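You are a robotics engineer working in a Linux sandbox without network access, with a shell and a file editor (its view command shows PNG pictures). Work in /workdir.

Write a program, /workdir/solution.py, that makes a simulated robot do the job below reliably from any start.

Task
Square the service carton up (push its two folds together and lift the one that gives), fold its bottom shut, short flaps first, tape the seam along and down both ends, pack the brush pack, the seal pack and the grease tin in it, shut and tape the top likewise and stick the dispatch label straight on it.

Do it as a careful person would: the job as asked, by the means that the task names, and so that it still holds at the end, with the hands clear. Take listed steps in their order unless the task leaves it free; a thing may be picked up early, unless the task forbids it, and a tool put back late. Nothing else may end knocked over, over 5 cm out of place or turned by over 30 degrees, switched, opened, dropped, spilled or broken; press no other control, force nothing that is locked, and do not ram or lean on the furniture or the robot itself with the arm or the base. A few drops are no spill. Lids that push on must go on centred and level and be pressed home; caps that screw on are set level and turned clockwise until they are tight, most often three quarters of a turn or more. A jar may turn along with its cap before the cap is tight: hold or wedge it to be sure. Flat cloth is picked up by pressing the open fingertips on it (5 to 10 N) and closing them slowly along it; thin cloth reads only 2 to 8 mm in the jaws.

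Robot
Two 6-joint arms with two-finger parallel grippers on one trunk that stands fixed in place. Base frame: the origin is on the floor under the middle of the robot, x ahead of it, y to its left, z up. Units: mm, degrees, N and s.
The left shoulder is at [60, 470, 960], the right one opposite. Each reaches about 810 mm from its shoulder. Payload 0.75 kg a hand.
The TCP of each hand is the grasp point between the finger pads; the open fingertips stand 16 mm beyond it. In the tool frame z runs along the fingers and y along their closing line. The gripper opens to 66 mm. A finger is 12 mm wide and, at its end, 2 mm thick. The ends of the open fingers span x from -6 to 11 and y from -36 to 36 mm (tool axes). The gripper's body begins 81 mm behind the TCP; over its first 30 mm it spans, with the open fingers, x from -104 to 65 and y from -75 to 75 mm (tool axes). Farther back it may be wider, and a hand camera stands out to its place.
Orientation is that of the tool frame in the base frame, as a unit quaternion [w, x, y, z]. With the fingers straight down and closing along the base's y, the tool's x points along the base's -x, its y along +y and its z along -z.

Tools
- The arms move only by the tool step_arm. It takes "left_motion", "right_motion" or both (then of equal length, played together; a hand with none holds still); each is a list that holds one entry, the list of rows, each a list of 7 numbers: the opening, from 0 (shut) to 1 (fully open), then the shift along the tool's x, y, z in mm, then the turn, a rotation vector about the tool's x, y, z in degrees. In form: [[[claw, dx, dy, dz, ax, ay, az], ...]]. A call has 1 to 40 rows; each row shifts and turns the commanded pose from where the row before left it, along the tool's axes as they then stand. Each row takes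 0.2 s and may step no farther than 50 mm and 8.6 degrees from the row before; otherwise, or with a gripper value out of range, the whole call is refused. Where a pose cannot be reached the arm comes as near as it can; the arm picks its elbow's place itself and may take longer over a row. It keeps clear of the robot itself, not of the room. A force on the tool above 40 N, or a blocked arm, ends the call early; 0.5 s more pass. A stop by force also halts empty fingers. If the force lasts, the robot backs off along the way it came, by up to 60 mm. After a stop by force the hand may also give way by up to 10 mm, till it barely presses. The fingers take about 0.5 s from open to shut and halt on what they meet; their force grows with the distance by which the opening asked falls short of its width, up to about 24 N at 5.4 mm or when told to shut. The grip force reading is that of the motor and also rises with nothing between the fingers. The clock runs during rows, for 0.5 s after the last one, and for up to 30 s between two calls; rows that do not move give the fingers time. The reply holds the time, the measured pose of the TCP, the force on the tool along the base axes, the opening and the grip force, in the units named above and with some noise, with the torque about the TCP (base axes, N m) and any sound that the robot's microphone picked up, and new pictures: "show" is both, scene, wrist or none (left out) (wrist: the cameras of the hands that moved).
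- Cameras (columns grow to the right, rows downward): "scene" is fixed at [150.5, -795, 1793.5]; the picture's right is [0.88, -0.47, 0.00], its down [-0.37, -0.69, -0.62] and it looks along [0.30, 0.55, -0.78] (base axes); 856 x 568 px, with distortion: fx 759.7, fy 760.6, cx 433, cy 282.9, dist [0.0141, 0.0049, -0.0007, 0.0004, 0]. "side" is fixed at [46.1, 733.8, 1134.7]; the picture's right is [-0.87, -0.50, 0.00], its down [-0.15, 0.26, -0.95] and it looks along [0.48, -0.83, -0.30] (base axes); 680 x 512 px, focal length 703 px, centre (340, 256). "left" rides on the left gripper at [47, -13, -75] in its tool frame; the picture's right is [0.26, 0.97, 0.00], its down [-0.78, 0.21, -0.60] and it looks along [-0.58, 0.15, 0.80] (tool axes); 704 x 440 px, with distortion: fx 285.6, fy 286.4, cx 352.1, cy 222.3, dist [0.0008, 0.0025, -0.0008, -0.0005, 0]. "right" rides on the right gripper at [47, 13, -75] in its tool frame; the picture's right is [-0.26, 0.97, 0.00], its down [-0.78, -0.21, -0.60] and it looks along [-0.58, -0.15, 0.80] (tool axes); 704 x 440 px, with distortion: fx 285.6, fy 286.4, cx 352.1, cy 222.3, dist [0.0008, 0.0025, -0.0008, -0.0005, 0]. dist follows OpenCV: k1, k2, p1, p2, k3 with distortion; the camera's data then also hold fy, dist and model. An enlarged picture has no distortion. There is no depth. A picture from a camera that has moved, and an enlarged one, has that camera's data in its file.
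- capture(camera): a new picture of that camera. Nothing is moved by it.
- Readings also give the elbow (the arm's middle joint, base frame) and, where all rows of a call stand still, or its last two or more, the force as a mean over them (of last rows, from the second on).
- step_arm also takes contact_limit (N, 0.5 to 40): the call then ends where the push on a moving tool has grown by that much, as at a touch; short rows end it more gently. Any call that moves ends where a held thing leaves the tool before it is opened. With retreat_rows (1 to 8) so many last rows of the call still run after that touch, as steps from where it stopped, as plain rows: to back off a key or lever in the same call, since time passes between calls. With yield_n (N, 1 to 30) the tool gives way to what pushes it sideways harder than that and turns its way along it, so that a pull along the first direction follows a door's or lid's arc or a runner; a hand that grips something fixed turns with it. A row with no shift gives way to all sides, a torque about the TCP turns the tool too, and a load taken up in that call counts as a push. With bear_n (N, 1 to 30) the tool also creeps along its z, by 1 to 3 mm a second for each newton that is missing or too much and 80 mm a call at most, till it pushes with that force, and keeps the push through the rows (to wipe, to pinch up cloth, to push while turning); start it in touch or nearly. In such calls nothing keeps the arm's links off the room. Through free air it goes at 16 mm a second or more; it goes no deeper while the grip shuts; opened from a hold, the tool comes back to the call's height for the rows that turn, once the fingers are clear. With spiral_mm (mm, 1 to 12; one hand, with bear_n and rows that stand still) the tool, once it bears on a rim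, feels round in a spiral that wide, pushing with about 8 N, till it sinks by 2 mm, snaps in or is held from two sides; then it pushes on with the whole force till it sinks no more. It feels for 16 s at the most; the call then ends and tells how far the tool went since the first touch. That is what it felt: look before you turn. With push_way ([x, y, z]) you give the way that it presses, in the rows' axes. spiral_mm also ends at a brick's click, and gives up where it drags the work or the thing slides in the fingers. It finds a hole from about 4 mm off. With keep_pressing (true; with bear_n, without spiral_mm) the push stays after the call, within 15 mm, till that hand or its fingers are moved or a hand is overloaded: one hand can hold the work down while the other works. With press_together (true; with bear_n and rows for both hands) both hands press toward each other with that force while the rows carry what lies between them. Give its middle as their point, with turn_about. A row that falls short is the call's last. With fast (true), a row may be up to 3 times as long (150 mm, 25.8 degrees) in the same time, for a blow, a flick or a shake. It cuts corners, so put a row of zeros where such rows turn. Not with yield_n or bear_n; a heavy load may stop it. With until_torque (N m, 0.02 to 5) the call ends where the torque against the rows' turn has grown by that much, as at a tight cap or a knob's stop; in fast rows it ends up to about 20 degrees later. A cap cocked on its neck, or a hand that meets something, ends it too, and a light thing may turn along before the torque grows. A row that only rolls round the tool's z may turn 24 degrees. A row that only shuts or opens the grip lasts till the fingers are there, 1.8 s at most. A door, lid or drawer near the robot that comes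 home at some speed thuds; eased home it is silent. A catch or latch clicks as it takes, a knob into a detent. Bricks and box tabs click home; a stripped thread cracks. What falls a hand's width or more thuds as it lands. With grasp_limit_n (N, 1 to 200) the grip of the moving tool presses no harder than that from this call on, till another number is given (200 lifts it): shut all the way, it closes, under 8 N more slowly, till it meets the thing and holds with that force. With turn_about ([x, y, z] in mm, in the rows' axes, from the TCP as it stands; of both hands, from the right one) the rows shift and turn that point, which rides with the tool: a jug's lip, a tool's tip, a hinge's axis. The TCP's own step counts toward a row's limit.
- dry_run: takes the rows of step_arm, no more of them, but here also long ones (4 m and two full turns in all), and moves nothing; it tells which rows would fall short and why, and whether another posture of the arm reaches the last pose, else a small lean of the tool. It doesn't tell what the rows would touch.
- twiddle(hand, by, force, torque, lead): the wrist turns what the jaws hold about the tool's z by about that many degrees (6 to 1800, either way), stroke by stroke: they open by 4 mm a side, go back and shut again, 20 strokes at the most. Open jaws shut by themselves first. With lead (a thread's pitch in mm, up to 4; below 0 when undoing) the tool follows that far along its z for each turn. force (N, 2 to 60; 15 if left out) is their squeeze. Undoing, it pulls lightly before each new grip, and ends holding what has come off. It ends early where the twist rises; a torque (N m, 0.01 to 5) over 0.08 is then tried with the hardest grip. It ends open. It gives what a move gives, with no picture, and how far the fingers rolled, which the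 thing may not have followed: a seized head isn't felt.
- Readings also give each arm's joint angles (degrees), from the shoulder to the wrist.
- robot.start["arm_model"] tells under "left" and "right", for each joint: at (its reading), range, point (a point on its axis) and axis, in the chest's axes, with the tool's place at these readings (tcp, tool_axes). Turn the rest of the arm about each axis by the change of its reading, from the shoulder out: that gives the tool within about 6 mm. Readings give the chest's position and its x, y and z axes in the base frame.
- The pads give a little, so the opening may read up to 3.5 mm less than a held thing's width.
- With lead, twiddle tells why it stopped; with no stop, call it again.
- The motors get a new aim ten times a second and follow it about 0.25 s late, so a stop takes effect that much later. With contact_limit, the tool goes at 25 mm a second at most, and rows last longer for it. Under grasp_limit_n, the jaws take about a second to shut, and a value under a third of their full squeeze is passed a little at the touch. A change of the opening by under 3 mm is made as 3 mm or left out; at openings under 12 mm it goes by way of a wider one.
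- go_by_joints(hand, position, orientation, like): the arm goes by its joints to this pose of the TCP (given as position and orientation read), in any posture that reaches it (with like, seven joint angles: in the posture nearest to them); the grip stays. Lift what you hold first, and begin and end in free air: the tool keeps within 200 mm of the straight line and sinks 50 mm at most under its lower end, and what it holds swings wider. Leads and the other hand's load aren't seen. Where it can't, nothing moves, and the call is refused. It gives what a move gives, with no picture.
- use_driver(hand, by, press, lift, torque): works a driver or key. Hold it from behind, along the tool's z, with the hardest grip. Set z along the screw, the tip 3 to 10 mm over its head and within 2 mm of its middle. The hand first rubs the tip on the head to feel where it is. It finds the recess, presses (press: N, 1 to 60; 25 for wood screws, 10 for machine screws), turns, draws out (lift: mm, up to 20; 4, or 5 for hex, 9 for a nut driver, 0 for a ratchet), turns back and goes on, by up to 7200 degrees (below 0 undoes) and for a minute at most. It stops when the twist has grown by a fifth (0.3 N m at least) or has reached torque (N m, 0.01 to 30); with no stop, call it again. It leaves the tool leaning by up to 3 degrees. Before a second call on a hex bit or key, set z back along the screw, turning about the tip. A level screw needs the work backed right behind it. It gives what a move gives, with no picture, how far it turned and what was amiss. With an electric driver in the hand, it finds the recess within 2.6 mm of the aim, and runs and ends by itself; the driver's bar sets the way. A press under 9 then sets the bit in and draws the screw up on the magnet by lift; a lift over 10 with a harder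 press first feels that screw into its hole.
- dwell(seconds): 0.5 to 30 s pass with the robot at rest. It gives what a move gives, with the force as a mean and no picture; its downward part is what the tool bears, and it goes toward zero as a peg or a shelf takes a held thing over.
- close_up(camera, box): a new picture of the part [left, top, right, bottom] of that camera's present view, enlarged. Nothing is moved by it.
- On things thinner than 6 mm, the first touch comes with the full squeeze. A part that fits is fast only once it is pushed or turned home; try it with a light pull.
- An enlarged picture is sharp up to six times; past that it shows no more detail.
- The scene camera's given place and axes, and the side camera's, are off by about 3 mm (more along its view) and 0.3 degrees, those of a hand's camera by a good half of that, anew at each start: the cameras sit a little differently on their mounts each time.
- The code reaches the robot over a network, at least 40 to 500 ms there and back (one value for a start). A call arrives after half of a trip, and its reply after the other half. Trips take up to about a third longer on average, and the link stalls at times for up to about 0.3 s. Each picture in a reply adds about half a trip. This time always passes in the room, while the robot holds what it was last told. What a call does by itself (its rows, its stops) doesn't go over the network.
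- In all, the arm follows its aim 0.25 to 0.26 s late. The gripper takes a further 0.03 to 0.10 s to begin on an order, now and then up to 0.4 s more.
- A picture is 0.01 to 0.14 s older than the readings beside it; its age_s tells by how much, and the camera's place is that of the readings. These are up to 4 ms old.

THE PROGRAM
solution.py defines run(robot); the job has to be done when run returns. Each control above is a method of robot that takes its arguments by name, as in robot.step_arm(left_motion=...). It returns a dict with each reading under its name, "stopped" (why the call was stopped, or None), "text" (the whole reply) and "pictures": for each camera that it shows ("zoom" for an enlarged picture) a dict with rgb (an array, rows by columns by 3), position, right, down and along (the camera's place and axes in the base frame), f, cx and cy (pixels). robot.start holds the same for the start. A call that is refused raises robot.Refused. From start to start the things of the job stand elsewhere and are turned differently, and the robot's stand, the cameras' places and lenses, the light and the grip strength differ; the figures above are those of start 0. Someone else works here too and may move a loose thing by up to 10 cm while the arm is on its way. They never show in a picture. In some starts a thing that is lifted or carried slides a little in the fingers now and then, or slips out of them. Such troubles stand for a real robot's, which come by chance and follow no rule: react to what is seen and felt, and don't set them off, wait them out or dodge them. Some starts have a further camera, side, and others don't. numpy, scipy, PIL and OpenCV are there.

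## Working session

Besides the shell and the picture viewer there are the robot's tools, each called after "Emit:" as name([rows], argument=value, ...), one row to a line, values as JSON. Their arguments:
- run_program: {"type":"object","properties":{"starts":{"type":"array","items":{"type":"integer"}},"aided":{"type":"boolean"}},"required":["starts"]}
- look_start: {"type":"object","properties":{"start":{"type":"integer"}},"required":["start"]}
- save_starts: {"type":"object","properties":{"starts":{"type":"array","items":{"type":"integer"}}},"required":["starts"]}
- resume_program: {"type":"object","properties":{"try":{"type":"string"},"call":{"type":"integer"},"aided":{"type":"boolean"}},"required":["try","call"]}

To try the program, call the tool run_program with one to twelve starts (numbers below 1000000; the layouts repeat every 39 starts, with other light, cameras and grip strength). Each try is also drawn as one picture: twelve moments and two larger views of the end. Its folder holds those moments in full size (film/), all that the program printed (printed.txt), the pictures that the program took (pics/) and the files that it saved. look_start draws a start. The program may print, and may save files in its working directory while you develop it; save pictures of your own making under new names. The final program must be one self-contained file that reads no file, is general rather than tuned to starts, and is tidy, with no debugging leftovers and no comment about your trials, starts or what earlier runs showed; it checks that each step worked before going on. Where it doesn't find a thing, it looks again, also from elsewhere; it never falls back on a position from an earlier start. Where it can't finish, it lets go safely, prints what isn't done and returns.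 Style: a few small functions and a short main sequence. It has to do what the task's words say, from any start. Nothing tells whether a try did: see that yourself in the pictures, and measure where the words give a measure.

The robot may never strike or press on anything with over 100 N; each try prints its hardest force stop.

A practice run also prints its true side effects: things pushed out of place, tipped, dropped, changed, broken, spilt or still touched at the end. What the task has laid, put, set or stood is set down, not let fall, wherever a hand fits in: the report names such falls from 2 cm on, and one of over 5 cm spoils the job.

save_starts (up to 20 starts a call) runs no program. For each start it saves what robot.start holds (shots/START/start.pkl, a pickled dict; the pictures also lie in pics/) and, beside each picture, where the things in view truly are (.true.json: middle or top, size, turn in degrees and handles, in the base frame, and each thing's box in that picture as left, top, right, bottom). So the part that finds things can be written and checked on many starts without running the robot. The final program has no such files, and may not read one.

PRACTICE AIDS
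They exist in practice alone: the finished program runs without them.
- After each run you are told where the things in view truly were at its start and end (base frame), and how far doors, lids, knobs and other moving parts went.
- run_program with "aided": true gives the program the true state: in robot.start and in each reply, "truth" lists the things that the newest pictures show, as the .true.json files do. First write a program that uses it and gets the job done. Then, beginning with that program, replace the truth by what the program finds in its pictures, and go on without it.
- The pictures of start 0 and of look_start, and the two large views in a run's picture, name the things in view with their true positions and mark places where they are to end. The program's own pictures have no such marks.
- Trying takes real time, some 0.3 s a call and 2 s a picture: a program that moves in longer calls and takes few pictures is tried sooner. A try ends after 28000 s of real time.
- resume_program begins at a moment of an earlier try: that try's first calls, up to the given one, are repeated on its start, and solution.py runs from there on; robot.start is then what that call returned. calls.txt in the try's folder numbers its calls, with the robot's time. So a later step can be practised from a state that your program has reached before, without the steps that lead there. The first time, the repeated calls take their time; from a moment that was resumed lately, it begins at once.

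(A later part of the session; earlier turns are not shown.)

```bash
cd /workdir; ls; ls src dev
```

```text
__pycache__
dev
l.sh
ls_true.py
m.sh
mk.sh
pics
runs
shots
solution.py
src
start0
dev:
ba.py
c1.py
caltest.py
camerr.py
e1.py
e10.py
e11.py
e12.py
e13.py
e2.py
e3.py
e4.py
e5.py
e6.py
e7.py
e8.py
e9.py
g0.py
g1.py
g2.py
g3.py
h0.py
id.py
id2.py
id3.py
id4.py
l1.py
l2.py
l3.py
lay.py
lib0.py
maps.py
mock.py
t1.py
t10.py
t11.py
t2.py
t3.py
t4.py
t5.py
t6.py
t7.py
t8.py
t9.py
t_ik.py
vis.py

src:
a_kin.py
b_cam.py
```

```bash
cd /workdir; cat src/a_kin.py src/b_cam.py; cat dev/caltest.py
```

```text
"""Erect, tape, pack, close and label the service carton."""
import itertools

import cv2
import numpy as np
from scipy.optimize import least_squares
from scipy.spatial.transform import Rotation

X, Y, Z = np.eye(3)
TABLE = 740.0


class Failed(Exception):
    """A step did not work and cannot be put right."""


# ---------------------------------------------------------------- geometry

def V(*a):
    return np.array(a, float)


def norm(v):
    return float(np.linalg.norm(v))


def unit(v):
    return v / norm(v)


def rot(v):
    return Rotation.from_rotvec(v, degrees=True).as_matrix()


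def rotvec(R):
    return Rotation.from_matrix(R).as_rotvec(degrees=True)


def cs(a):
    return np.cos(np.radians(a)), np.sin(np.radians(a))


def az(a):
    return V(*cs(a), 0)


def bearing(v):
    return np.degrees(np.arctan2(v[1], v[0]))


def wrap(a, period=360):
    return (a + period / 2) % period - period / 2


def aim(a, tilt):
    """Direction that leans from straight down toward the bearing a."""
    c, s = cs(tilt)
    return s * az(a) - c * Z


def tool(z, x=None, y=None):
    """Tool axes with the fingers along z, and x or y as near as possible to what is given."""
    z = unit(z)
    x = unit(np.cross(y, z) if x is None else x - z * (z @ x))
    return np.stack([x, np.cross(z, x), z], 1)


def tip(p, R, y=0):
    """Hand pose that puts the fingertip (y mm off the middle) at p."""
    return p - R @ V(2, y, 16), R


# ---------------------------------------------------------------- arm kinematics

SHOULDER = {"left": V(60, 470, 960), "right": V(60, -470, 960)}
LOW, HIGH = V(-175, -104, 2, -175, -105, -175), V(175, 70, 178, 175, 126, 175)
STIFFNESS = V(150, 250, 300, 79, 70, 10.4)      # N m / rad
FRICTION = V(.25, .85, .5, .25, .3, .25)        # degrees by which a moving joint trails
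LINKS = [0 * X, V(60, 0, 300), 300 * X, 0 * X, 200 * X, 0 * X]


def chain(side, q):
    """Joint axes, joint points, and the pose of the TCP."""
    s = 1 if side == "right" else -1
    own = np.array([s * Z, Y, Y, s * X, Y, s * X])
    p, R, axes, points = SHOULDER[side], np.eye(3), [], []
    for a, turn, link in zip(own, rot(own * (q - V(0, 0, 90, 0, 0, 0))[:, None]), LINKS):
        axes.append(R @ a)
        points.append(p)
        R = R @ turn
        p = p + R @ link
    return np.array(axes), np.array(points), p, np.stack([-R[:, 2], R[:, 1], R[:, 0]], 1)


def fk(side, q):
    return chain(side, q)[2:]


def ik(side, p, R, flip=False):
    """Joint angles for a pose; flip picks the wrist posture that is bent upward."""
    w = p - 200 * R[:, 2] - SHOULDER[side]
    bend = np.arccos(np.clip((w @ w - 305.9 ** 2 - 300 ** 2) / (2 * 305.9 * 300), -1, 1))
    lean = np.arctan2(norm(w[:2]), w[2]) - np.arctan2(300 * np.sin(bend), 305.9 + 300 * np.cos(bend))
    shoulder, elbow = np.degrees(lean) - 11.31, np.degrees(bend) + 11.31
    M = (rot(Z * bearing(w)) @ rot(Y * (shoulder + elbow - 90))).T @ np.stack([R[:, 2], R[:, 1], -R[:, 0]], 1)
    roll, pitch, twist = np.degrees([np.arctan2(M[1, 0], -M[2, 0]), np.arccos(np.clip(M[0, 0], -1, 1)),
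                                     np.arctan2(M[0, 1], M[0, 2])])
    if flip:
        roll, pitch, twist = wrap(roll + 180), -pitch, wrap(twist + 180)
    s = 1 if side == "right" else -1
    return V(s * bearing(w), shoulder, elbow, s * roll, pitch, s * twist)


def ik_near(side, p, R, q0):
    both = [q0 + wrap(ik(side, p, R, flip) - q0) for flip in (False, True)]
    return min(both, key=lambda q: np.abs(q - q0).sum())


def slack(q):
    """Degrees left to the nearest joint limit or to the stretched elbow."""
    return min((q - LOW).min(), (HIGH - q).min(), q[2] - 22)


def shifted(side, q, offset, p, R):
    """Where a frame on the hand truly is when the joints read q but stand at q + offset."""
    (p0, R0), (p1, R1) = fk(side, q), fk(side, q + offset)
    M = R1 @ R0.T
    return p1 + M @ (p - p0), M @ R


# ---------------------------------------------------------------- cameras

class View:
    """A picture with its camera; q holds the joint readings if it rides on a hand."""

    def __init__(self, name, pic, q=None):
        self.name, self.q, self.rgb = name, q, np.ascontiguousarray(pic["rgb"])
        self.K = np.array([[pic["f"], 0, pic["cx"]], [0, pic.get("fy", pic["f"]), pic["cy"]], [0, 0, 1]])
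        self.dist = V(*pic.get("dist", [0] * 5))
        self.given = V(*pic["position"]), np.stack([pic["right"], pic["down"], pic["along"]], 1)
        self.p, self.R = self.given

    def correct(self, errors):
        """errors[name]: turn (3) and shift (3) of the camera on its mount, then the arm's joint offsets."""
        (p, R), e = self.given, errors[self.name]
        p, R = p + R @ e[3:6], R @ rot(e[:3])
        self.p, self.R = (p, R) if self.q is None else shifted(self.name, self.q, e[6:], p, R)
        return self

    def project(self, P):
        d = (P - self.p) @ self.R
        z = np.maximum(d[..., 2], 1)
        x, y = np.clip(d[..., 0] / z, -3, 3), np.clip(d[..., 1] / z, -3, 3)
        k1, k2, p1, p2, k3 = self.dist
        r = np.minimum(x * x + y * y, 2.5)
        s = 1 + r * (k1 + r * (k2 + r * k3))
        x, y = x * s + 2 * p1 * x * y + p2 * (r + 2 * x * x), y * s + p1 * (r + 2 * y * y) + 2 * p2 * x * y
        return np.stack([x * self.K[0, 0] + self.K[0, 2], y * self.K[1, 1] + self.K[1, 2]], -1)

    def rays(self, uv):
        """Directions of pixels in the camera's own axes."""
        n = cv2.undistortPoints(np.float64(uv).reshape(-1, 1, 2), self.K, self.dist).reshape(-1, 2)
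        return np.c_[n, np.ones(len(n))]

    def on_plane(self, uv, z):
        d = self.rays(uv) @ self.R.T
        return self.p + d * (z - self.p[2]) / d[:, 2:]


def match_features(views):
    """Rows (view i, view j, ray in i, ray in j) of points that two views share."""
    sift, found, rows = cv2.SIFT_create(1200, contrastThreshold=.02), [], []
    for v in views:
        grey = cv2.cvtColor(v.rgb, cv2.COLOR_RGB2GRAY)
        lit = cv2.blur(grey, (9, 9)) > .33 * np.percentile(grey, 85)
        points, d = sift.detectAndCompute(grey, lit.astype(np.uint8))
        found.append((v.rays([k.pt for k in points]), np.sqrt(d / d.sum(1, keepdims=True))))
    for i, j in itertools.combinations(range(len(views)), 2):
        pairs = cv2.BFMatcher().knnMatch(found[i][1], found[j][1], 2)
        m = np.array([(a.queryIdx, a.trainIdx) for a, b in pairs if a.distance < .72 * b.distance])
        if len(m) < 15 or norm(views[i].p - views[j].p) < 40:
            continue
        a, b = found[i][0][m[:, 0]], found[j][0][m[:, 1]]
        good = cv2.findEssentialMat(a[:, :2], b[:, :2], np.eye(3), cv2.RANSAC, .999, .003)[1]
        good = np.flatnonzero(good) if good is not None else []
        if len(good) >= 15:
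            rows += [(i, j, *a[k], *b[k]) for k in good[::len(good) // 30 + 1]]
    return np.array(rows)


def calibrate(views):
    """Joint offsets and camera mount errors that make the rays to shared points meet."""
    m = match_features(views)
    if len(m) < 300:
        raise Failed("the cameras see too little to calibrate the arms")
    i, j = m[:, :2].T.astype(int)
    hand = [.12] * 3 + [1.2] * 3 + [.7, .5, .5, 2.5, 2.5, 2.5]
    spread = V(*hand, *hand, *[.25] * 3, 2.5, 2.5, 5)

    def errors(x):
        return dict(zip(("left", "right", "scene"), np.split(x * spread, [12, 24])))

    def residual(x, scale):
        e = errors(x)
        p, R = map(np.array, zip(*[(v.correct(e).p, v.R) for v in views]))
        a, b = np.einsum("nij,nj->ni", R[i], m[:, 2:5]), np.einsum("nij,nj->ni", R[j], m[:, 5:])
        na, nb = np.cross(p[i] - p[j], a), np.cross(p[i] - p[j], b)
        r = 286 * (na * b).sum(1) / np.sqrt((na * na + nb * nb).sum(1)) / scale
        return np.r_[np.sign(r) * np.sqrt(np.log1p(r * r)) * .7, x]

    x = np.zeros(len(spread))
    for scale in (8, 2, .6):
        x = least_squares(residual, x, args=(scale,), max_nfev=15).x
    return errors(x)


import pickle,sys,time
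exec(open('/workdir/src/a_kin.py').read()+open('/workdir/src/b_cam.py').read())
np.set_printoptions(precision=2,suppress=True,linewidth=200)
def labelerr(views,t):
    a=az(t['yaw']); b=np.cross(Z,a); C=V(*t['centre']); P=np.array([C+i*38*a+j*57*b for i in(-1,1) for j in(-1,1)]); out={}
    for v in views:
        uv=v.project(P)
        if uv.min()<8 or (uv[:,0]>v.rgb.shape[1]-8).any() or (uv[:,1]>v.rgb.shape[0]-8).any(): continue
        G=np.stack(np.meshgrid(np.arange(-60,60,.5),np.arange(-75,75,.5)),-1); W=C+G[...,:1]*a+G[...,1:]*b; m=v.project(W).astype(np.float32)
        im=cv2.remap(v.rgb,m[...,0],m[...,1],cv2.INTER_LINEAR)[...,2].astype(float); hi=np.percentile(im,85)
        pr=im[-130:-60].mean(0); w=pr>hi*.55; pc=im[:,60:75].mean(1); w2=pc>hi*.62
        x0,x1=np.flatnonzero(w)[[0,-1]]*.5-60 if w.any() else (0,0); y1=np.flatnonzero(w2)[-1]*.5-75 if w2.any() else 0
        if abs(x1-x0-76)<3: out.setdefault(v.name,[]).append(((x0+x1)/2,y1-57))
    return {k:(len(e),np.median(e,0),np.std(e,0)) for k,e in out.items()}
for run in sys.argv[1:]:
    D,seen=pickle.load(open(run+'/D.pkl','rb'))
    views=[View(h,c,None if r is None else np.delete(r[h+'_joint angles'],2)) for h,r,c in D if h!='side']
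    print(run,'raw',labelerr(views,seen['dispatch label']))
    for sub in(views[:1]+views[1::3],views[:1]+views[2::3],views[:1]+views[3::4]):
        t=time.time(); e=calibrate(sub); [v.correct(e) for v in views]
        print(len(sub),'%.0fs'%(time.time()-t),e['left'][6:],e['right'][6:]); print('    ',labelerr(views,seen['dispatch label']))
```

```bash
cd /workdir; cat dev/lib0.py dev/h0.py dev/g0.py dev/g3.py
```

```text
import numpy as np, cv2, pickle
from scipy.spatial.transform import Rotation as Rot
np.set_printoptions(precision=1, suppress=True, linewidth=200)
def quat2R(q): return Rot.from_quat([q[1],q[2],q[3],q[0]]).as_matrix()
def R2quat(R):
    q=Rot.from_matrix(R).as_quat(); return [float(q[3]),*map(float,q[:3])]
def rv(R): return np.degrees(Rot.from_matrix(R).as_rotvec())
def rot(v): return Rot.from_rotvec(np.radians(np.asarray(v,float))).as_matrix()
def unit(v): v=np.asarray(v,float); return v/np.linalg.norm(v)
def V(*a): return np.array(a,float)
X,Y,Z=np.eye(3)
DOWN=np.diag([-1.,1,-1])
def tool(z,x=None,y=None):
    z=unit(z)
    if x is not None:
        x=unit(x-z*(z@x)); y=np.cross(z,x)
    else:
        y=unit(y-z*(z@y)); x=np.cross(y,z)
    return np.stack([x,y,z],1)
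SH={'left':V(60,470,960),'right':V(60,-470,960)}
def ik(side,p,R,flip=False):
    """joint angles (6) and margin; flip = wrist pitch negative"""
    w=p-200*R[:,2]-SH[side]; a=np.degrees(np.arctan2(w[1],w[0])); r=np.hypot(w[0],w[1]); d=np.linalg.norm(w)
    c=(d*d-305.9**2-300**2)/(2*305.9*300); e=np.degrees(np.arccos(np.clip(c,-1,1)))
    up=np.degrees(np.arctan2(r,w[2])-np.arctan2(300*np.sin(np.radians(e)),305.9+300*np.cos(np.radians(e))))
    q2=up-11.31; q4=e+11.31
    F=rot([0,0,a])@rot([0,q2+q4-90,0]); M=F.T@R@np.array([[0,0,1],[0,1,0],[-1,0,0]]).T@np.eye(3)
    M=F.T@np.stack([R[:,2],R[:,1],-R[:,0]],1)
    q5,q6,q7=Rot.from_matrix(M).as_euler('XYX',degrees=True)
    if flip: q5,q6,q7=(q5+360)%360-180,-q6,(q7+360)%360-180
    s=1 if side=='right' else -1
    return V(s*a,q2,q4,s*q5,q6,s*q7),d
KP=V(150,250,300,79,70,10.4)
LAG=V(.25,.85,.5,.25,.3,.25); LO=V(-175,-104,2,-175,-105,-175); HI=V(175,70,178,175,126,175)
class Bot:
    def __init__(s,robot):
        s.r=robot; s.last=robot.start; s.f=open('log.txt','a'); s.n=0
        s.cmd={h:s.pose(h) for h in SH}; s.claw={h:float(np.clip(s.last[h+'_width']/66,0,1)) for h in SH}
        s.push={h:np.zeros(3) for h in SH}; s.des={}; s.q={}; s.bad={}; s.lag={h:np.zeros(6) for h in SH}
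        for h in SH: s.anchor(h)
        s.cams={}; s.seen={}; s.truth={}; s.note(robot.start)
    def note(s,r):
        s.truth={t['name'].replace('service carton ','').replace('service ',''):t for t in r.get('truth',[])}; s.seen.update(s.truth)
    def log(s,*a): print(*a,file=s.f,flush=True)
    def pose(s,h): return V(*s.last[h+'_position']),quat2R(s.last[h+'_orientation'])
    def call(s,name,**kw):
        r=getattr(s.r,name)(**kw); s.n+=1; s.note(r)
        if 'left_position' in r: s.last=r
        return r
    def show(s,tag='',hands=SH):
        o=f"#{s.n} {tag} t{s.last['time_s']:.0f}"
        for h in hands:
            p,R=s.pose(h); o+=f" {h[0].upper()} p{p} e{p-s.des[h][0]} r{np.linalg.norm(rv(R@s.des[h][1].T)):.1f} F{V(*s.last[h+'_wrist_force'])} w{s.last[h+'_width']}"
        if s.last['stopped']: o+=' STOP '+str(s.last['stopped'])[:110]
        s.log(o)
    def carton(s):
        T=s.truth; o='   '
        if 'carton' in T: o+=f"c{T['carton']['centre']} y{T['carton']['yaw']} t{T['carton']['tilt']} "
        o+=' '.join(''.join(w[0] for w in k.split()).upper()+f"={T[k]['now']:.0f}" for k in sorted(T,key=lambda k:k.split()[::-1]) if 'now' in T[k])
        s.log(o)
    def thing(s,n):
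        t=s.truth.get(n); s.log('   ',n,t and (t['centre'],t['yaw'],t['tilt'],t['foot_top_z'],t.get('handles')))
    def joints(s,h): return np.delete(s.last[h+'_joint angles'],2)
    def near(s,h,p,R,q0):
        c=[ik(h,p,R,f)[0] for f in(0,1)]
        return min(c,key=lambda q:np.abs(q-q0)[3:].sum())
    def anchor(s,h):
        s.des[h]=s.pose(h); s.q[h]=s.near(h,*s.des[h],s.joints(h)); s.cmd[h]=s.aimed(h)
    def aimed(s,h): return chain(h,s.q[h]+s.lag[h]+np.degrees(jac(h,s.q[h])[:,:3]@s.push[h]/KP))[2:]
    def go(s,left=None,right=None,v=150,w=40,tag='',free=True,**kw):
        """left/right: lists of (p,R[,claw]) waypoints, equal length. v mm/s, w deg/s; free: hands that touch nothing now"""
        paths={h:(P if isinstance(P,list) else [P]) for h,P in(('left',left),('right',right)) if P is not None}
        for h in paths:
            if free is True or free==h: s.anchor(h)
        rows={h:[] for h in paths}; st={h:[] for h in paths}
        for k in range(len(next(iter(paths.values())))):
            n=1
            for h,P in paths.items():
                p,R=P[k][:2]; n=max(n,np.linalg.norm((P[k][3] if len(P[k])>3 else 0)-s.push[h])/4,np.linalg.norm(p-s.des[h][0])/min(v*.2,28),np.linalg.norm(rv(s.des[h][1].T@R))/min(w*.2,6))
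            n=int(np.ceil(n-1e-6))
            for h,P in paths.items():
                p,R=P[k][:2]; p0,R0=s.des[h]; t=rv(R0.T@R)
                if len(P[k])>2 and P[k][2] is not None: s.claw[h]=P[k][2]
                F0=s.push[h]; F1=P[k][3] if len(P[k])>3 else 0*Z
                for i in range(1,n+1):
                    s.des[h]=(p0+(p-p0)*i/n,R0@rot(t*i/n)); q=s.near(h,*s.des[h],s.q[h])
                    if ik(h,*s.des[h])[1]>604 or np.any(q<LO) or np.any(q>HI) or np.abs(q-s.q[h]).max()>25: s.bad[h]=q
                    s.lag[h]=np.clip(s.lag[h]+(q-s.q[h])*LAG/.12,-LAG,LAG); s.q[h]=q
                    s.push[h]=F0+(F1-F0)*i/n; pc,Rc=s.aimed(h); a=s.cmd[h][1].T@(pc-s.cmd[h][0]); a*=min(1,49.5/max(1e-6,np.linalg.norm(a))); r=rv(s.cmd[h][1].T@Rc); r*=min(1,8.5/max(1e-6,np.linalg.norm(r)))
                    rows[h].append([float(s.claw[h]),*map(float,a),*map(float,r)]); s.cmd[h]=(s.cmd[h][0]+s.cmd[h][1]@a,s.cmd[h][1]@rot(r))
        for h in list(s.bad): s.log('   !! limit',h,s.bad.pop(h))
        N=len(next(iter(rows.values()))); show=kw.pop('show',None)
        for i in range(0,N,40):
            k2=dict(kw)
            if show and i+40>=N: k2['show']=show
            r=s.call('step_arm',**{h+'_motion':[rows[h][i:i+40]] for h in paths},**k2)
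            if not r['stopped'] and 'out of reach' in r['text']: r['stopped']=[l for l in r['text'].split('\n') if 'out of reach' in l][0]
            if r['stopped']: break
        s.show(tag,paths)
        if r['stopped'] or 'bear_n' in kw or 'yield_n' in kw:
            for h in paths: s.lag[h]=s.lag[h]*0; s.anchor(h)
        ex=[l for l in r['text'].split('\n') if not l.startswith(('left_','right_','time_s','chest','left joints','right joints','stops so far'))]
        if ex and not r['stopped']: s.log('    >>',' | '.join(ex)[:400])
        return r
    def grip(s,h,c,n=4,**kw):
        return s.go(**{h:[(*s.des[h],c,s.push[h])]*n},tag='grip',free=False,**kw)
    def swing(s,h,p,R,flip=False,**kw):
        q0=s.near(h,*s.pose(h),s.joints(h)); q1=ik(h,p,R,flip)[0]; n=int(np.abs(q1-q0).max()/4)+1
        return s.go(**{h:[chain(h,q0+(q1-q0)*i/n)[2:] for i in range(1,n+1)]},**{'v':250,**kw})
    def jump(s,h,p,R,like=None):
        kw={'like':[float(x) for x in like]} if like is not None else {}
        r=s.call('go_by_joints',hand=h,position=[float(x) for x in p],orientation=R2quat(R),**kw); s.des[h]=(V(*p),R); s.show('jump',[h]); s.lag[h]*=0; s.anchor(h); return r #,[h]); return r
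    def pic(s,cam,name=None):
        r=s.call('capture',camera=cam); p=r['pictures'][cam]
        if name: cv2.imwrite(name+'.png',p['rgb'][:,:,::-1])
        return p
    def cam(s,cam):
        if cam not in s.cams: s.cams[cam]=s.r.start.get('pictures',{}).get(cam) or s.pic(cam)
        return s.cams[cam]
    def zoom(s,cam,P,size,name):
        c=s.cam(cam); d=P-c['position']; z=d@c['along']; u=c['cx']+c['f']*(d@c['right'])/z; v=c['cy']+c['f']*(d@c['down'])/z; h=size*c['f']/z/2
        H,W=(568,856) if cam=='scene' else (512,680)
        box=[max(0,u-h*W/H),max(0,v-h),min(W,u+h*W/H),min(H,v+h)]
        r=s.call('close_up',camera=cam,box=[int(b) for b in box]); p=r['pictures']['zoom']; cv2.imwrite(name+'.png',p['rgb'][:,:,::-1]); return p
    def snap(s,name,P,size=450):
        s.zoom('scene',P,size,name+'_a'); s.zoom('side',P,size,name+'_b'); s.carton()
def chain(side,q):
    """joint axes, points, TCP pose"""
    s=1 if side=='right' else -1; p=SH[side].copy(); R=np.eye(3); A=[];P=[]
    for a,t,l in zip([Z*s,Y,Y,X*s,Y,X*s],q-V(0,0,90,0,0,0),[0*X,V(60,0,300),V(300,0,0),0*X,V(200,0,0),0*X]):
        A.append(R@a); P.append(p); R=R@rot(a*t); p=p+R@l
    return np.array(A),np.array(P),p,np.stack([-R[:,2],R[:,1],R[:,0]],1)
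def jac(side,q):
    A,P,p,R=chain(side,q); return np.hstack([np.cross(A,p-P)/1000,A])
def tip(p,R,y=0): return (p-R@V(2,y,16),R)
def cs(a): return np.cos(np.radians(a)),np.sin(np.radians(a))
def az(a): return rot(Z*a)@X
def box(b,pic=True):
    if pic: b.pic('scene')
    T=b.seen; F=V(*T['carton']['centre']); B=V(*T['back wall']['centre']); u=az(T['carton']['yaw']); u*=np.sign(-u[0])
    return (F+B)/2+50.5*Z,u,np.cross(u,Z)
def lpinch(C,u,l,th,lean=65,back=0,up=0):
    c,s=cs(th); d=c*Z-s*l; n=c*l+s*Z; cl,sl=cs(lean); z=-(sl*u+cl*d); R=tool(z,x=-d)
    return (C+73.3*l+1.7*n+58*d+95*u-back*z+up*Z,R)
def fp(H,e,ph,r,out=0):
    c,s=cs(ph); return H+r*(c*Z+s*e)+out*(s*Z-c*e)
def aim(a,tilt): c,s=cs(tilt); return s*az(a)-c*Z
def tip(p,R,y=0): return (p-R@V(2,y,16),R)
ROLLER=V(141.5,-50.5,0); GRIP=V(-40,-17.5,-5)
def REL(t): return rot(Y*-t)@tool(-Z,x=-X)
def gun(P,az,gam):
    a=rot([0,0,az])@X; G=rot(-a*gam)@np.stack([-Z,np.cross(a,Z),-a],1)
    return P+G@(GRIP-ROLLER),G@REL(40)
def getgun(b):
    b.go(right=(V(400,-430,1000),DOWN,1)); b.pic('right')
    g=b.seen.get('red tape gun',{'centre':[550,-436],'yaw':-9}); G=rot([0,0,g['yaw']]); o=V(*g['centre'][:2],769); R=G@REL(35); p=o+G@GRIP
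    b.go(right=(p+70*Z,R,.65),v=100); b.go(right=(p,R),v=60); b.grip('right',0,5)
    b.go(right=[(p+80*Z,R),(V(430,-430,1050),R)],v=100); b.pic('right'); b.thing('red tape gun')
def pivot(b,h,pt,P,p1,R1,flip,n=30):
    """joint-space turn to (p1,R1) while the tool point pt stays at P"""
    q0=b.near(h,*b.pose(h),b.joints(h)); q1=ik(h,p1,R1,flip)[0]; W=[]
    for k in np.linspace(0,1,n+1)[1:]:
        q=q0+(q1-q0)*k
        for i in range(8):
            A,O,p,R=chain(h,q); c=p+R@pt; q[:3]+=np.degrees(np.linalg.solve(np.cross(A,c-O)[:3].T,P-c))
        W.append(chain(h,q)[2:])
    b.log('pivot',q0,q1); return W
RP=REL(40).T@(ROLLER-GRIP)
```

```bash
cd /workdir; for f in e5 e6 e9 e12 e13; do echo "#### $f"; cat dev/$f.py; done
```

```text
#### e5
def tip(p,R,y=0): return (p-R@V(2,y,16),R)
def run(robot):
    b=Bot(robot); c=b.truth['carton']; u=rot([0,0,c['yaw']])@X; n=np.cross(Z,u); o=V(*c['centre'][:2],0)-110*u-25*n
    def RL(t): return tool(rot(n*-t)@-Z,x=-n)
    def RR(t): return tool(rot(n*t)@-Z,x=-n)
    def L(s,z,t): return (*tip(o+s*u+z*Z,RL(t)),0)
    def Rr(s,z,t): return (*tip(o+s*u+z*Z,RR(t)),0)
    def st():
        T=b.truth; b.log('    ',T['carton']['centre'],T['carton']['tilt'],[T[k]['now'] for k in T if 'wall' in k]); return max(b.truth[k]['now']%176 for k in b.truth if k in('left wall','right wall'))
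    M=o+185*u+780*Z; TL=33
    b.go(left=L(-20,860,15)); b.go(left=L(-20,756,15),v=100); b.go(left=L(-20,728,15),v=25,contact_limit=10)
    z=b.pose('left')[0][2]-L(0,0,15)[0][2]; b.go(left=L(30,z,15),v=40,free=False); b.go(left=L(15,770,TL),v=40,free=False)
    c=b.truth['carton']; u=rot([0,0,c['yaw']])@X; n=np.cross(Z,u); o=V(*c['centre'][:2],0)-110*u-25*n; st()
    b.go(right=Rr(395,860,33))
    b.go(left=L(-20,756,TL),right=Rr(395,756,33),v=100)
    b.go(left=L(-20,728,TL),v=25,contact_limit=10)
    b.go(right=Rr(395,728,33),v=25,contact_limit=10)
    zl=b.pose('left')[0][2]-L(0,0,TL)[0][2]; zr=b.pose('right')[0][2]-Rr(0,0,33)[0][2]
    b.log(zl,zr)
    t,z=33,8
    b.go(left=L(-20,zl-1,TL),right=Rr(395,zr+z,t),v=40)
    b.go(left=L(12,zl-1,TL),right=Rr(358,zr+z,t),v=25,free=False); st()
    b.go(left=L(14,zl-1,TL),right=Rr(356,zr+z+20,t),v=25,free=False); st()
    def arc(th,d,t):
        a=np.radians(th); ph=np.arctan2(150*np.sin(a),220+150*np.cos(a)) if th<76 else np.radians(70)
        return Rr(220+150*np.cos(a)-d*np.cos(ph)+3*np.sin(a),zr+2+150*np.sin(a)-d*np.sin(ph),t)
    P=[(20,7,30),(30,5,25),(45,4,20),(60,4,12),(75,4,5)]
    b.go(left=[L(d,zl-1,TL+th*.1) for th,d,t in P],right=[arc(*p) for p in P],v=50,free=False); st()
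    def fork(th,w,t,ds,dz):
        a=np.radians(th); R=RR(t); P=o+(220+150*np.cos(a)+3*np.sin(a)+ds)*u+(zr+5+150*np.sin(a)+dz)*Z
        return (P-R@V(2,w/2+2,16),R,w/66)
    w=30
    b.go(right=[fork(75,w*k/4,5+28*k/4,-2,-4) for k in(1,2,3,4)],v=25,w=15,free=False,tag='open'); st(); b.snap('a',o+250*u+860*Z,200)
    b.go(right=[fork(75,w,33,-2,6),fork(75,w,33,-26,6)],v=25,free=False,tag='over'); st(); b.snap('b',o+250*u+860*Z,200)
    b.go(right=fork(75,w,33,-26,-4),v=25,free=False,tag='press'); st()
    b.go(left=[L(-15,zl+15,TL+7),L(-70,zl+90,TL),L(-130,zl+220,TL)],v=100,free=False); st()
    for th in (90,105,120,135): b.go(right=fork(th,w,33,-26,-4),v=40,free=False,tag=str(th)); st()
    b.snap('s',M,480)
    b.go(right=[fork(th,w,33,-26,-3) for th in(120,105,90)],v=40,free=False); st()
    b.go(right=fork(90,w,33,-26,40),v=40,free=False); st()
    b.call('dwell',seconds=5); st()
    b.call('dwell',seconds=20); st()
    b.snap('t',M,480)
#### e6
def tip(p,R,y=0): return (p-R@V(2,y,16),R)
def run(robot):
    b=Bot(robot); b.pic('scene'); T=b.seen; c=T['carton']; u=rot([0,0,c['yaw']])@X; n=np.cross(Z,u)
    F=V(*T['back bottom flap']['centre']); B0=np.stack([u,n,Z],1); C=F+88*n-76*Z
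    R=rot(u*-25)@tool(rot(Z*25)@n,x=SX*u); p=F-13*n+23*Z
    b.go(right=(b.pose('right')[0]+V(-60,-60,110),b.pose('right')[1],.6))
    q=p-23*Z-5*n; b.swing('right',q-45*n+150*Z,R); b.go(right=(q-45*n,R)); b.go(right=[(q,R),(p,R)],v=60); b.grip('right',0,5); b.carton()
    def hand(c,ph,yaw):
        M=rot(Z*yaw)@rot(u*-ph); k=ph/90; return c+M@(p+k*(F-18*n-p)-C),M@rot(u*25*k)@R
    G=V(400,-220,0); P=[]
    for ph in range(10,91,10):
        a=np.radians(ph); q=C+(G-C)*ph/90; q[2]=742+126*np.sin(a)+75*np.cos(a)+25*ph/90; P.append(hand(q,ph,0))
    b.go(right=P[:4],v=100,w=25); b.carton(); b.snap('a',G+850*Z,500)
    b.go(right=P[4:],v=100,w=25); b.carton(); b.snap('b',G+850*Z,500)
    Y_=165-c['yaw']-360
    b.go(right=[hand(G+893*Z,90,Y_*k/8) for k in range(1,9)],v=100,w=30); b.carton()
    b.go(right=hand(G+867*Z,90,Y_),v=30); b.carton(); b.grip('right',.4,3); p2,R2=b.pose('right'); b.go(right=(p2+90*Z,R2)); b.snap('c',G+850*Z,500)
SX=1
#### e9
def tip(p,R,y=0): return (p-R@V(2,y,16),R)
def run(robot):
    b=Bot(robot); b.claw['right']=0
    def flap(name,m,hold=0):
        b.pic('scene'); T=b.seen; W=V(*T[name+' wall']['centre']); O=V(*T[{'left':'right','right':'left'}[name]+' wall']['centre']); a=unit(T[name+' bottom flap']['axis']); e=np.cross(a,Z); e*=np.sign(e@(O-W)); H=W+46.5*Z+1.5*e; k=np.cross(Z,e)
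        s=a*np.sign(-a[1]); ph0=T[name+' bottom flap']['now']
        def P(ph,off=0):
            t=np.interp(ph,[0,60,110],[35,35,0]); l=.33*(1-t/35); R=rot(k*t)@tool(-Z*np.cos(l)-s*np.sin(l),x=s)
            q=rot(k*ph)@(75*Z-4*e)-rot(k*59)@Z*np.interp(ph,[0,59],[10,18]) if ph<59 else rot(k*ph)@(np.interp(ph,[60,120,160],[57,57,57])*Z-4*e)
            return (*tip(H+q+off*Z-s*18*(1-t/35),R),0)
        b.go(right=(b.pose('right')[0]*V(1,1,0)+1090*Z,b.pose('right')[1],0)); b.go(right=[P(ph0,80),P(ph0,15)],v=120)
        b.go(right=[P(p) for p in np.arange(ph0,m+1,8)],v=30,tag=f'{name}{m}'); b.carton()
        for i in range(hold//30): b.call('dwell',seconds=30)
        b.carton()
        b.go(right=[P(p,6) for p in np.arange(m,m-50,-10)]+[P(m-50,70)],v=60,free=False); b.carton()
    flap('right',148,30); flap('right',148,60); flap('right',148,120); b.call('dwell',seconds=30); b.carton(); flap('left',148,120); b.call('dwell',seconds=30); b.carton(); b.go(right=(b.pose('right')[0]+100*Z,b.pose('right')[1]))
#### e12
def run(robot):
    b=Bot(robot); b.claw['right']=0; C,u,l=box(b); b.log(C,u)
    b.go(right=(b.pose('right')[0]*V(1,1,0)+1100*Z-80*Y,b.pose('right')[1],1))
    b.claw['left']=.6
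    b.swing('left',*lpinch(C,u,l,0,back=50,up=60)); b.go(left=lpinch(C,u,l,0,back=45),v=80); b.go(left=lpinch(C,u,l,0),v=50); b.grip('left',0,5); b.carton()
    C1=V(400,-150,C[2]); u1=az(165); l1=np.cross(u1,Z)
    b.go(left=lpinch(C1,u1,l1,0,up=2),v=50,free=False); C,u,l=box(b); b.carton(); b.log(C,u)
    R=tool(-Z,x=l)
    P=lambda z:tip(C-38*l+z*Z,R)
    b.swing('right',*P(130)); b.go(right=P(25),v=80)
    for z in(-12,-24,-35): b.go(right=P(z),v=30,free=z==-12,tag=f'wedge{z}'); b.carton()
    b.snap('w',C,300)
    for a0,a1 in((0,15),(15,30),(30,45)): b.go(left=[lpinch(C1,u1,l1,p,up=-3*min(1,p/15)) for p in np.linspace(a0,a1,4)],v=25,free=False,tag=f'L{a1}'); b.carton()
    b.snap('x',C,300)
    b.go(right=(*P(-20),.6),free=False); b.go(right=P(140),v=100,free=False); b.carton(); b.snap('y',C,300)
#### e13
def run(robot):
    b=Bot(robot); b.claw['right']=0; b.claw['left']=0; C,u,l=box(b); b.log(C,u)
    def P(ph,off=0,F=0):
        R=rot(np.cross(Z,l)*np.interp(ph,[0,45,90],[20,10,-15]))@tool(-Z,x=u)
        return (*tip(fp(C-73.3*l+5*u,l,ph,np.interp(ph,[0,45,90],[62,62,55]),np.interp(ph,[0,45,70],[22,8,3]))+off*(Z-.3*l),R),0,-F*Z)
    b.go(right=P(0,70),v=120,w=60); b.go(right=P(0,0),v=80); b.carton()
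    b.go(right=[P(p,0,min(12,p/7)) for p in np.linspace(0,91,12)],v=40); b.carton()
    b.grip('left',.4,3); p,R0=b.pose('left'); b.go(left=(p+50*u+20*Z,R0)); b.carton()
    C,u,l=box(b); a=np.degrees(np.arctan2(-u[1],-u[0])); RL=tool(aim(a-25,48),x=-Z); sg=np.sign(RL[:,1]@l)
    L=lambda ph,off=0,F=0:(fp(C+73.3*l+40*u,-l,ph,50,4)+off*(Z+.5*l)-RL@V(2,sg*34,16),RL,1,F*(fp(0*Z,-l,ph,0,-1)))
    b.go(left=[(p+50*u+100*Z,R0,1),L(15,60)],v=100); b.go(left=L(15,0),v=60); b.carton()
    b.snap('b',C,300)
    for a0,a1 in((15,50),(50,90)): b.go(left=[L(p,0,p/12) for p in np.linspace(a0,a1,5)],v=40,free=a0==15,tag=f'L{a1}'); b.carton()
    b.go(left=L(90,0,18),free=False); b.carton()
    b.go(right=P(90,100),free=False); b.snap('c',C,300)
    getgun(b)
```

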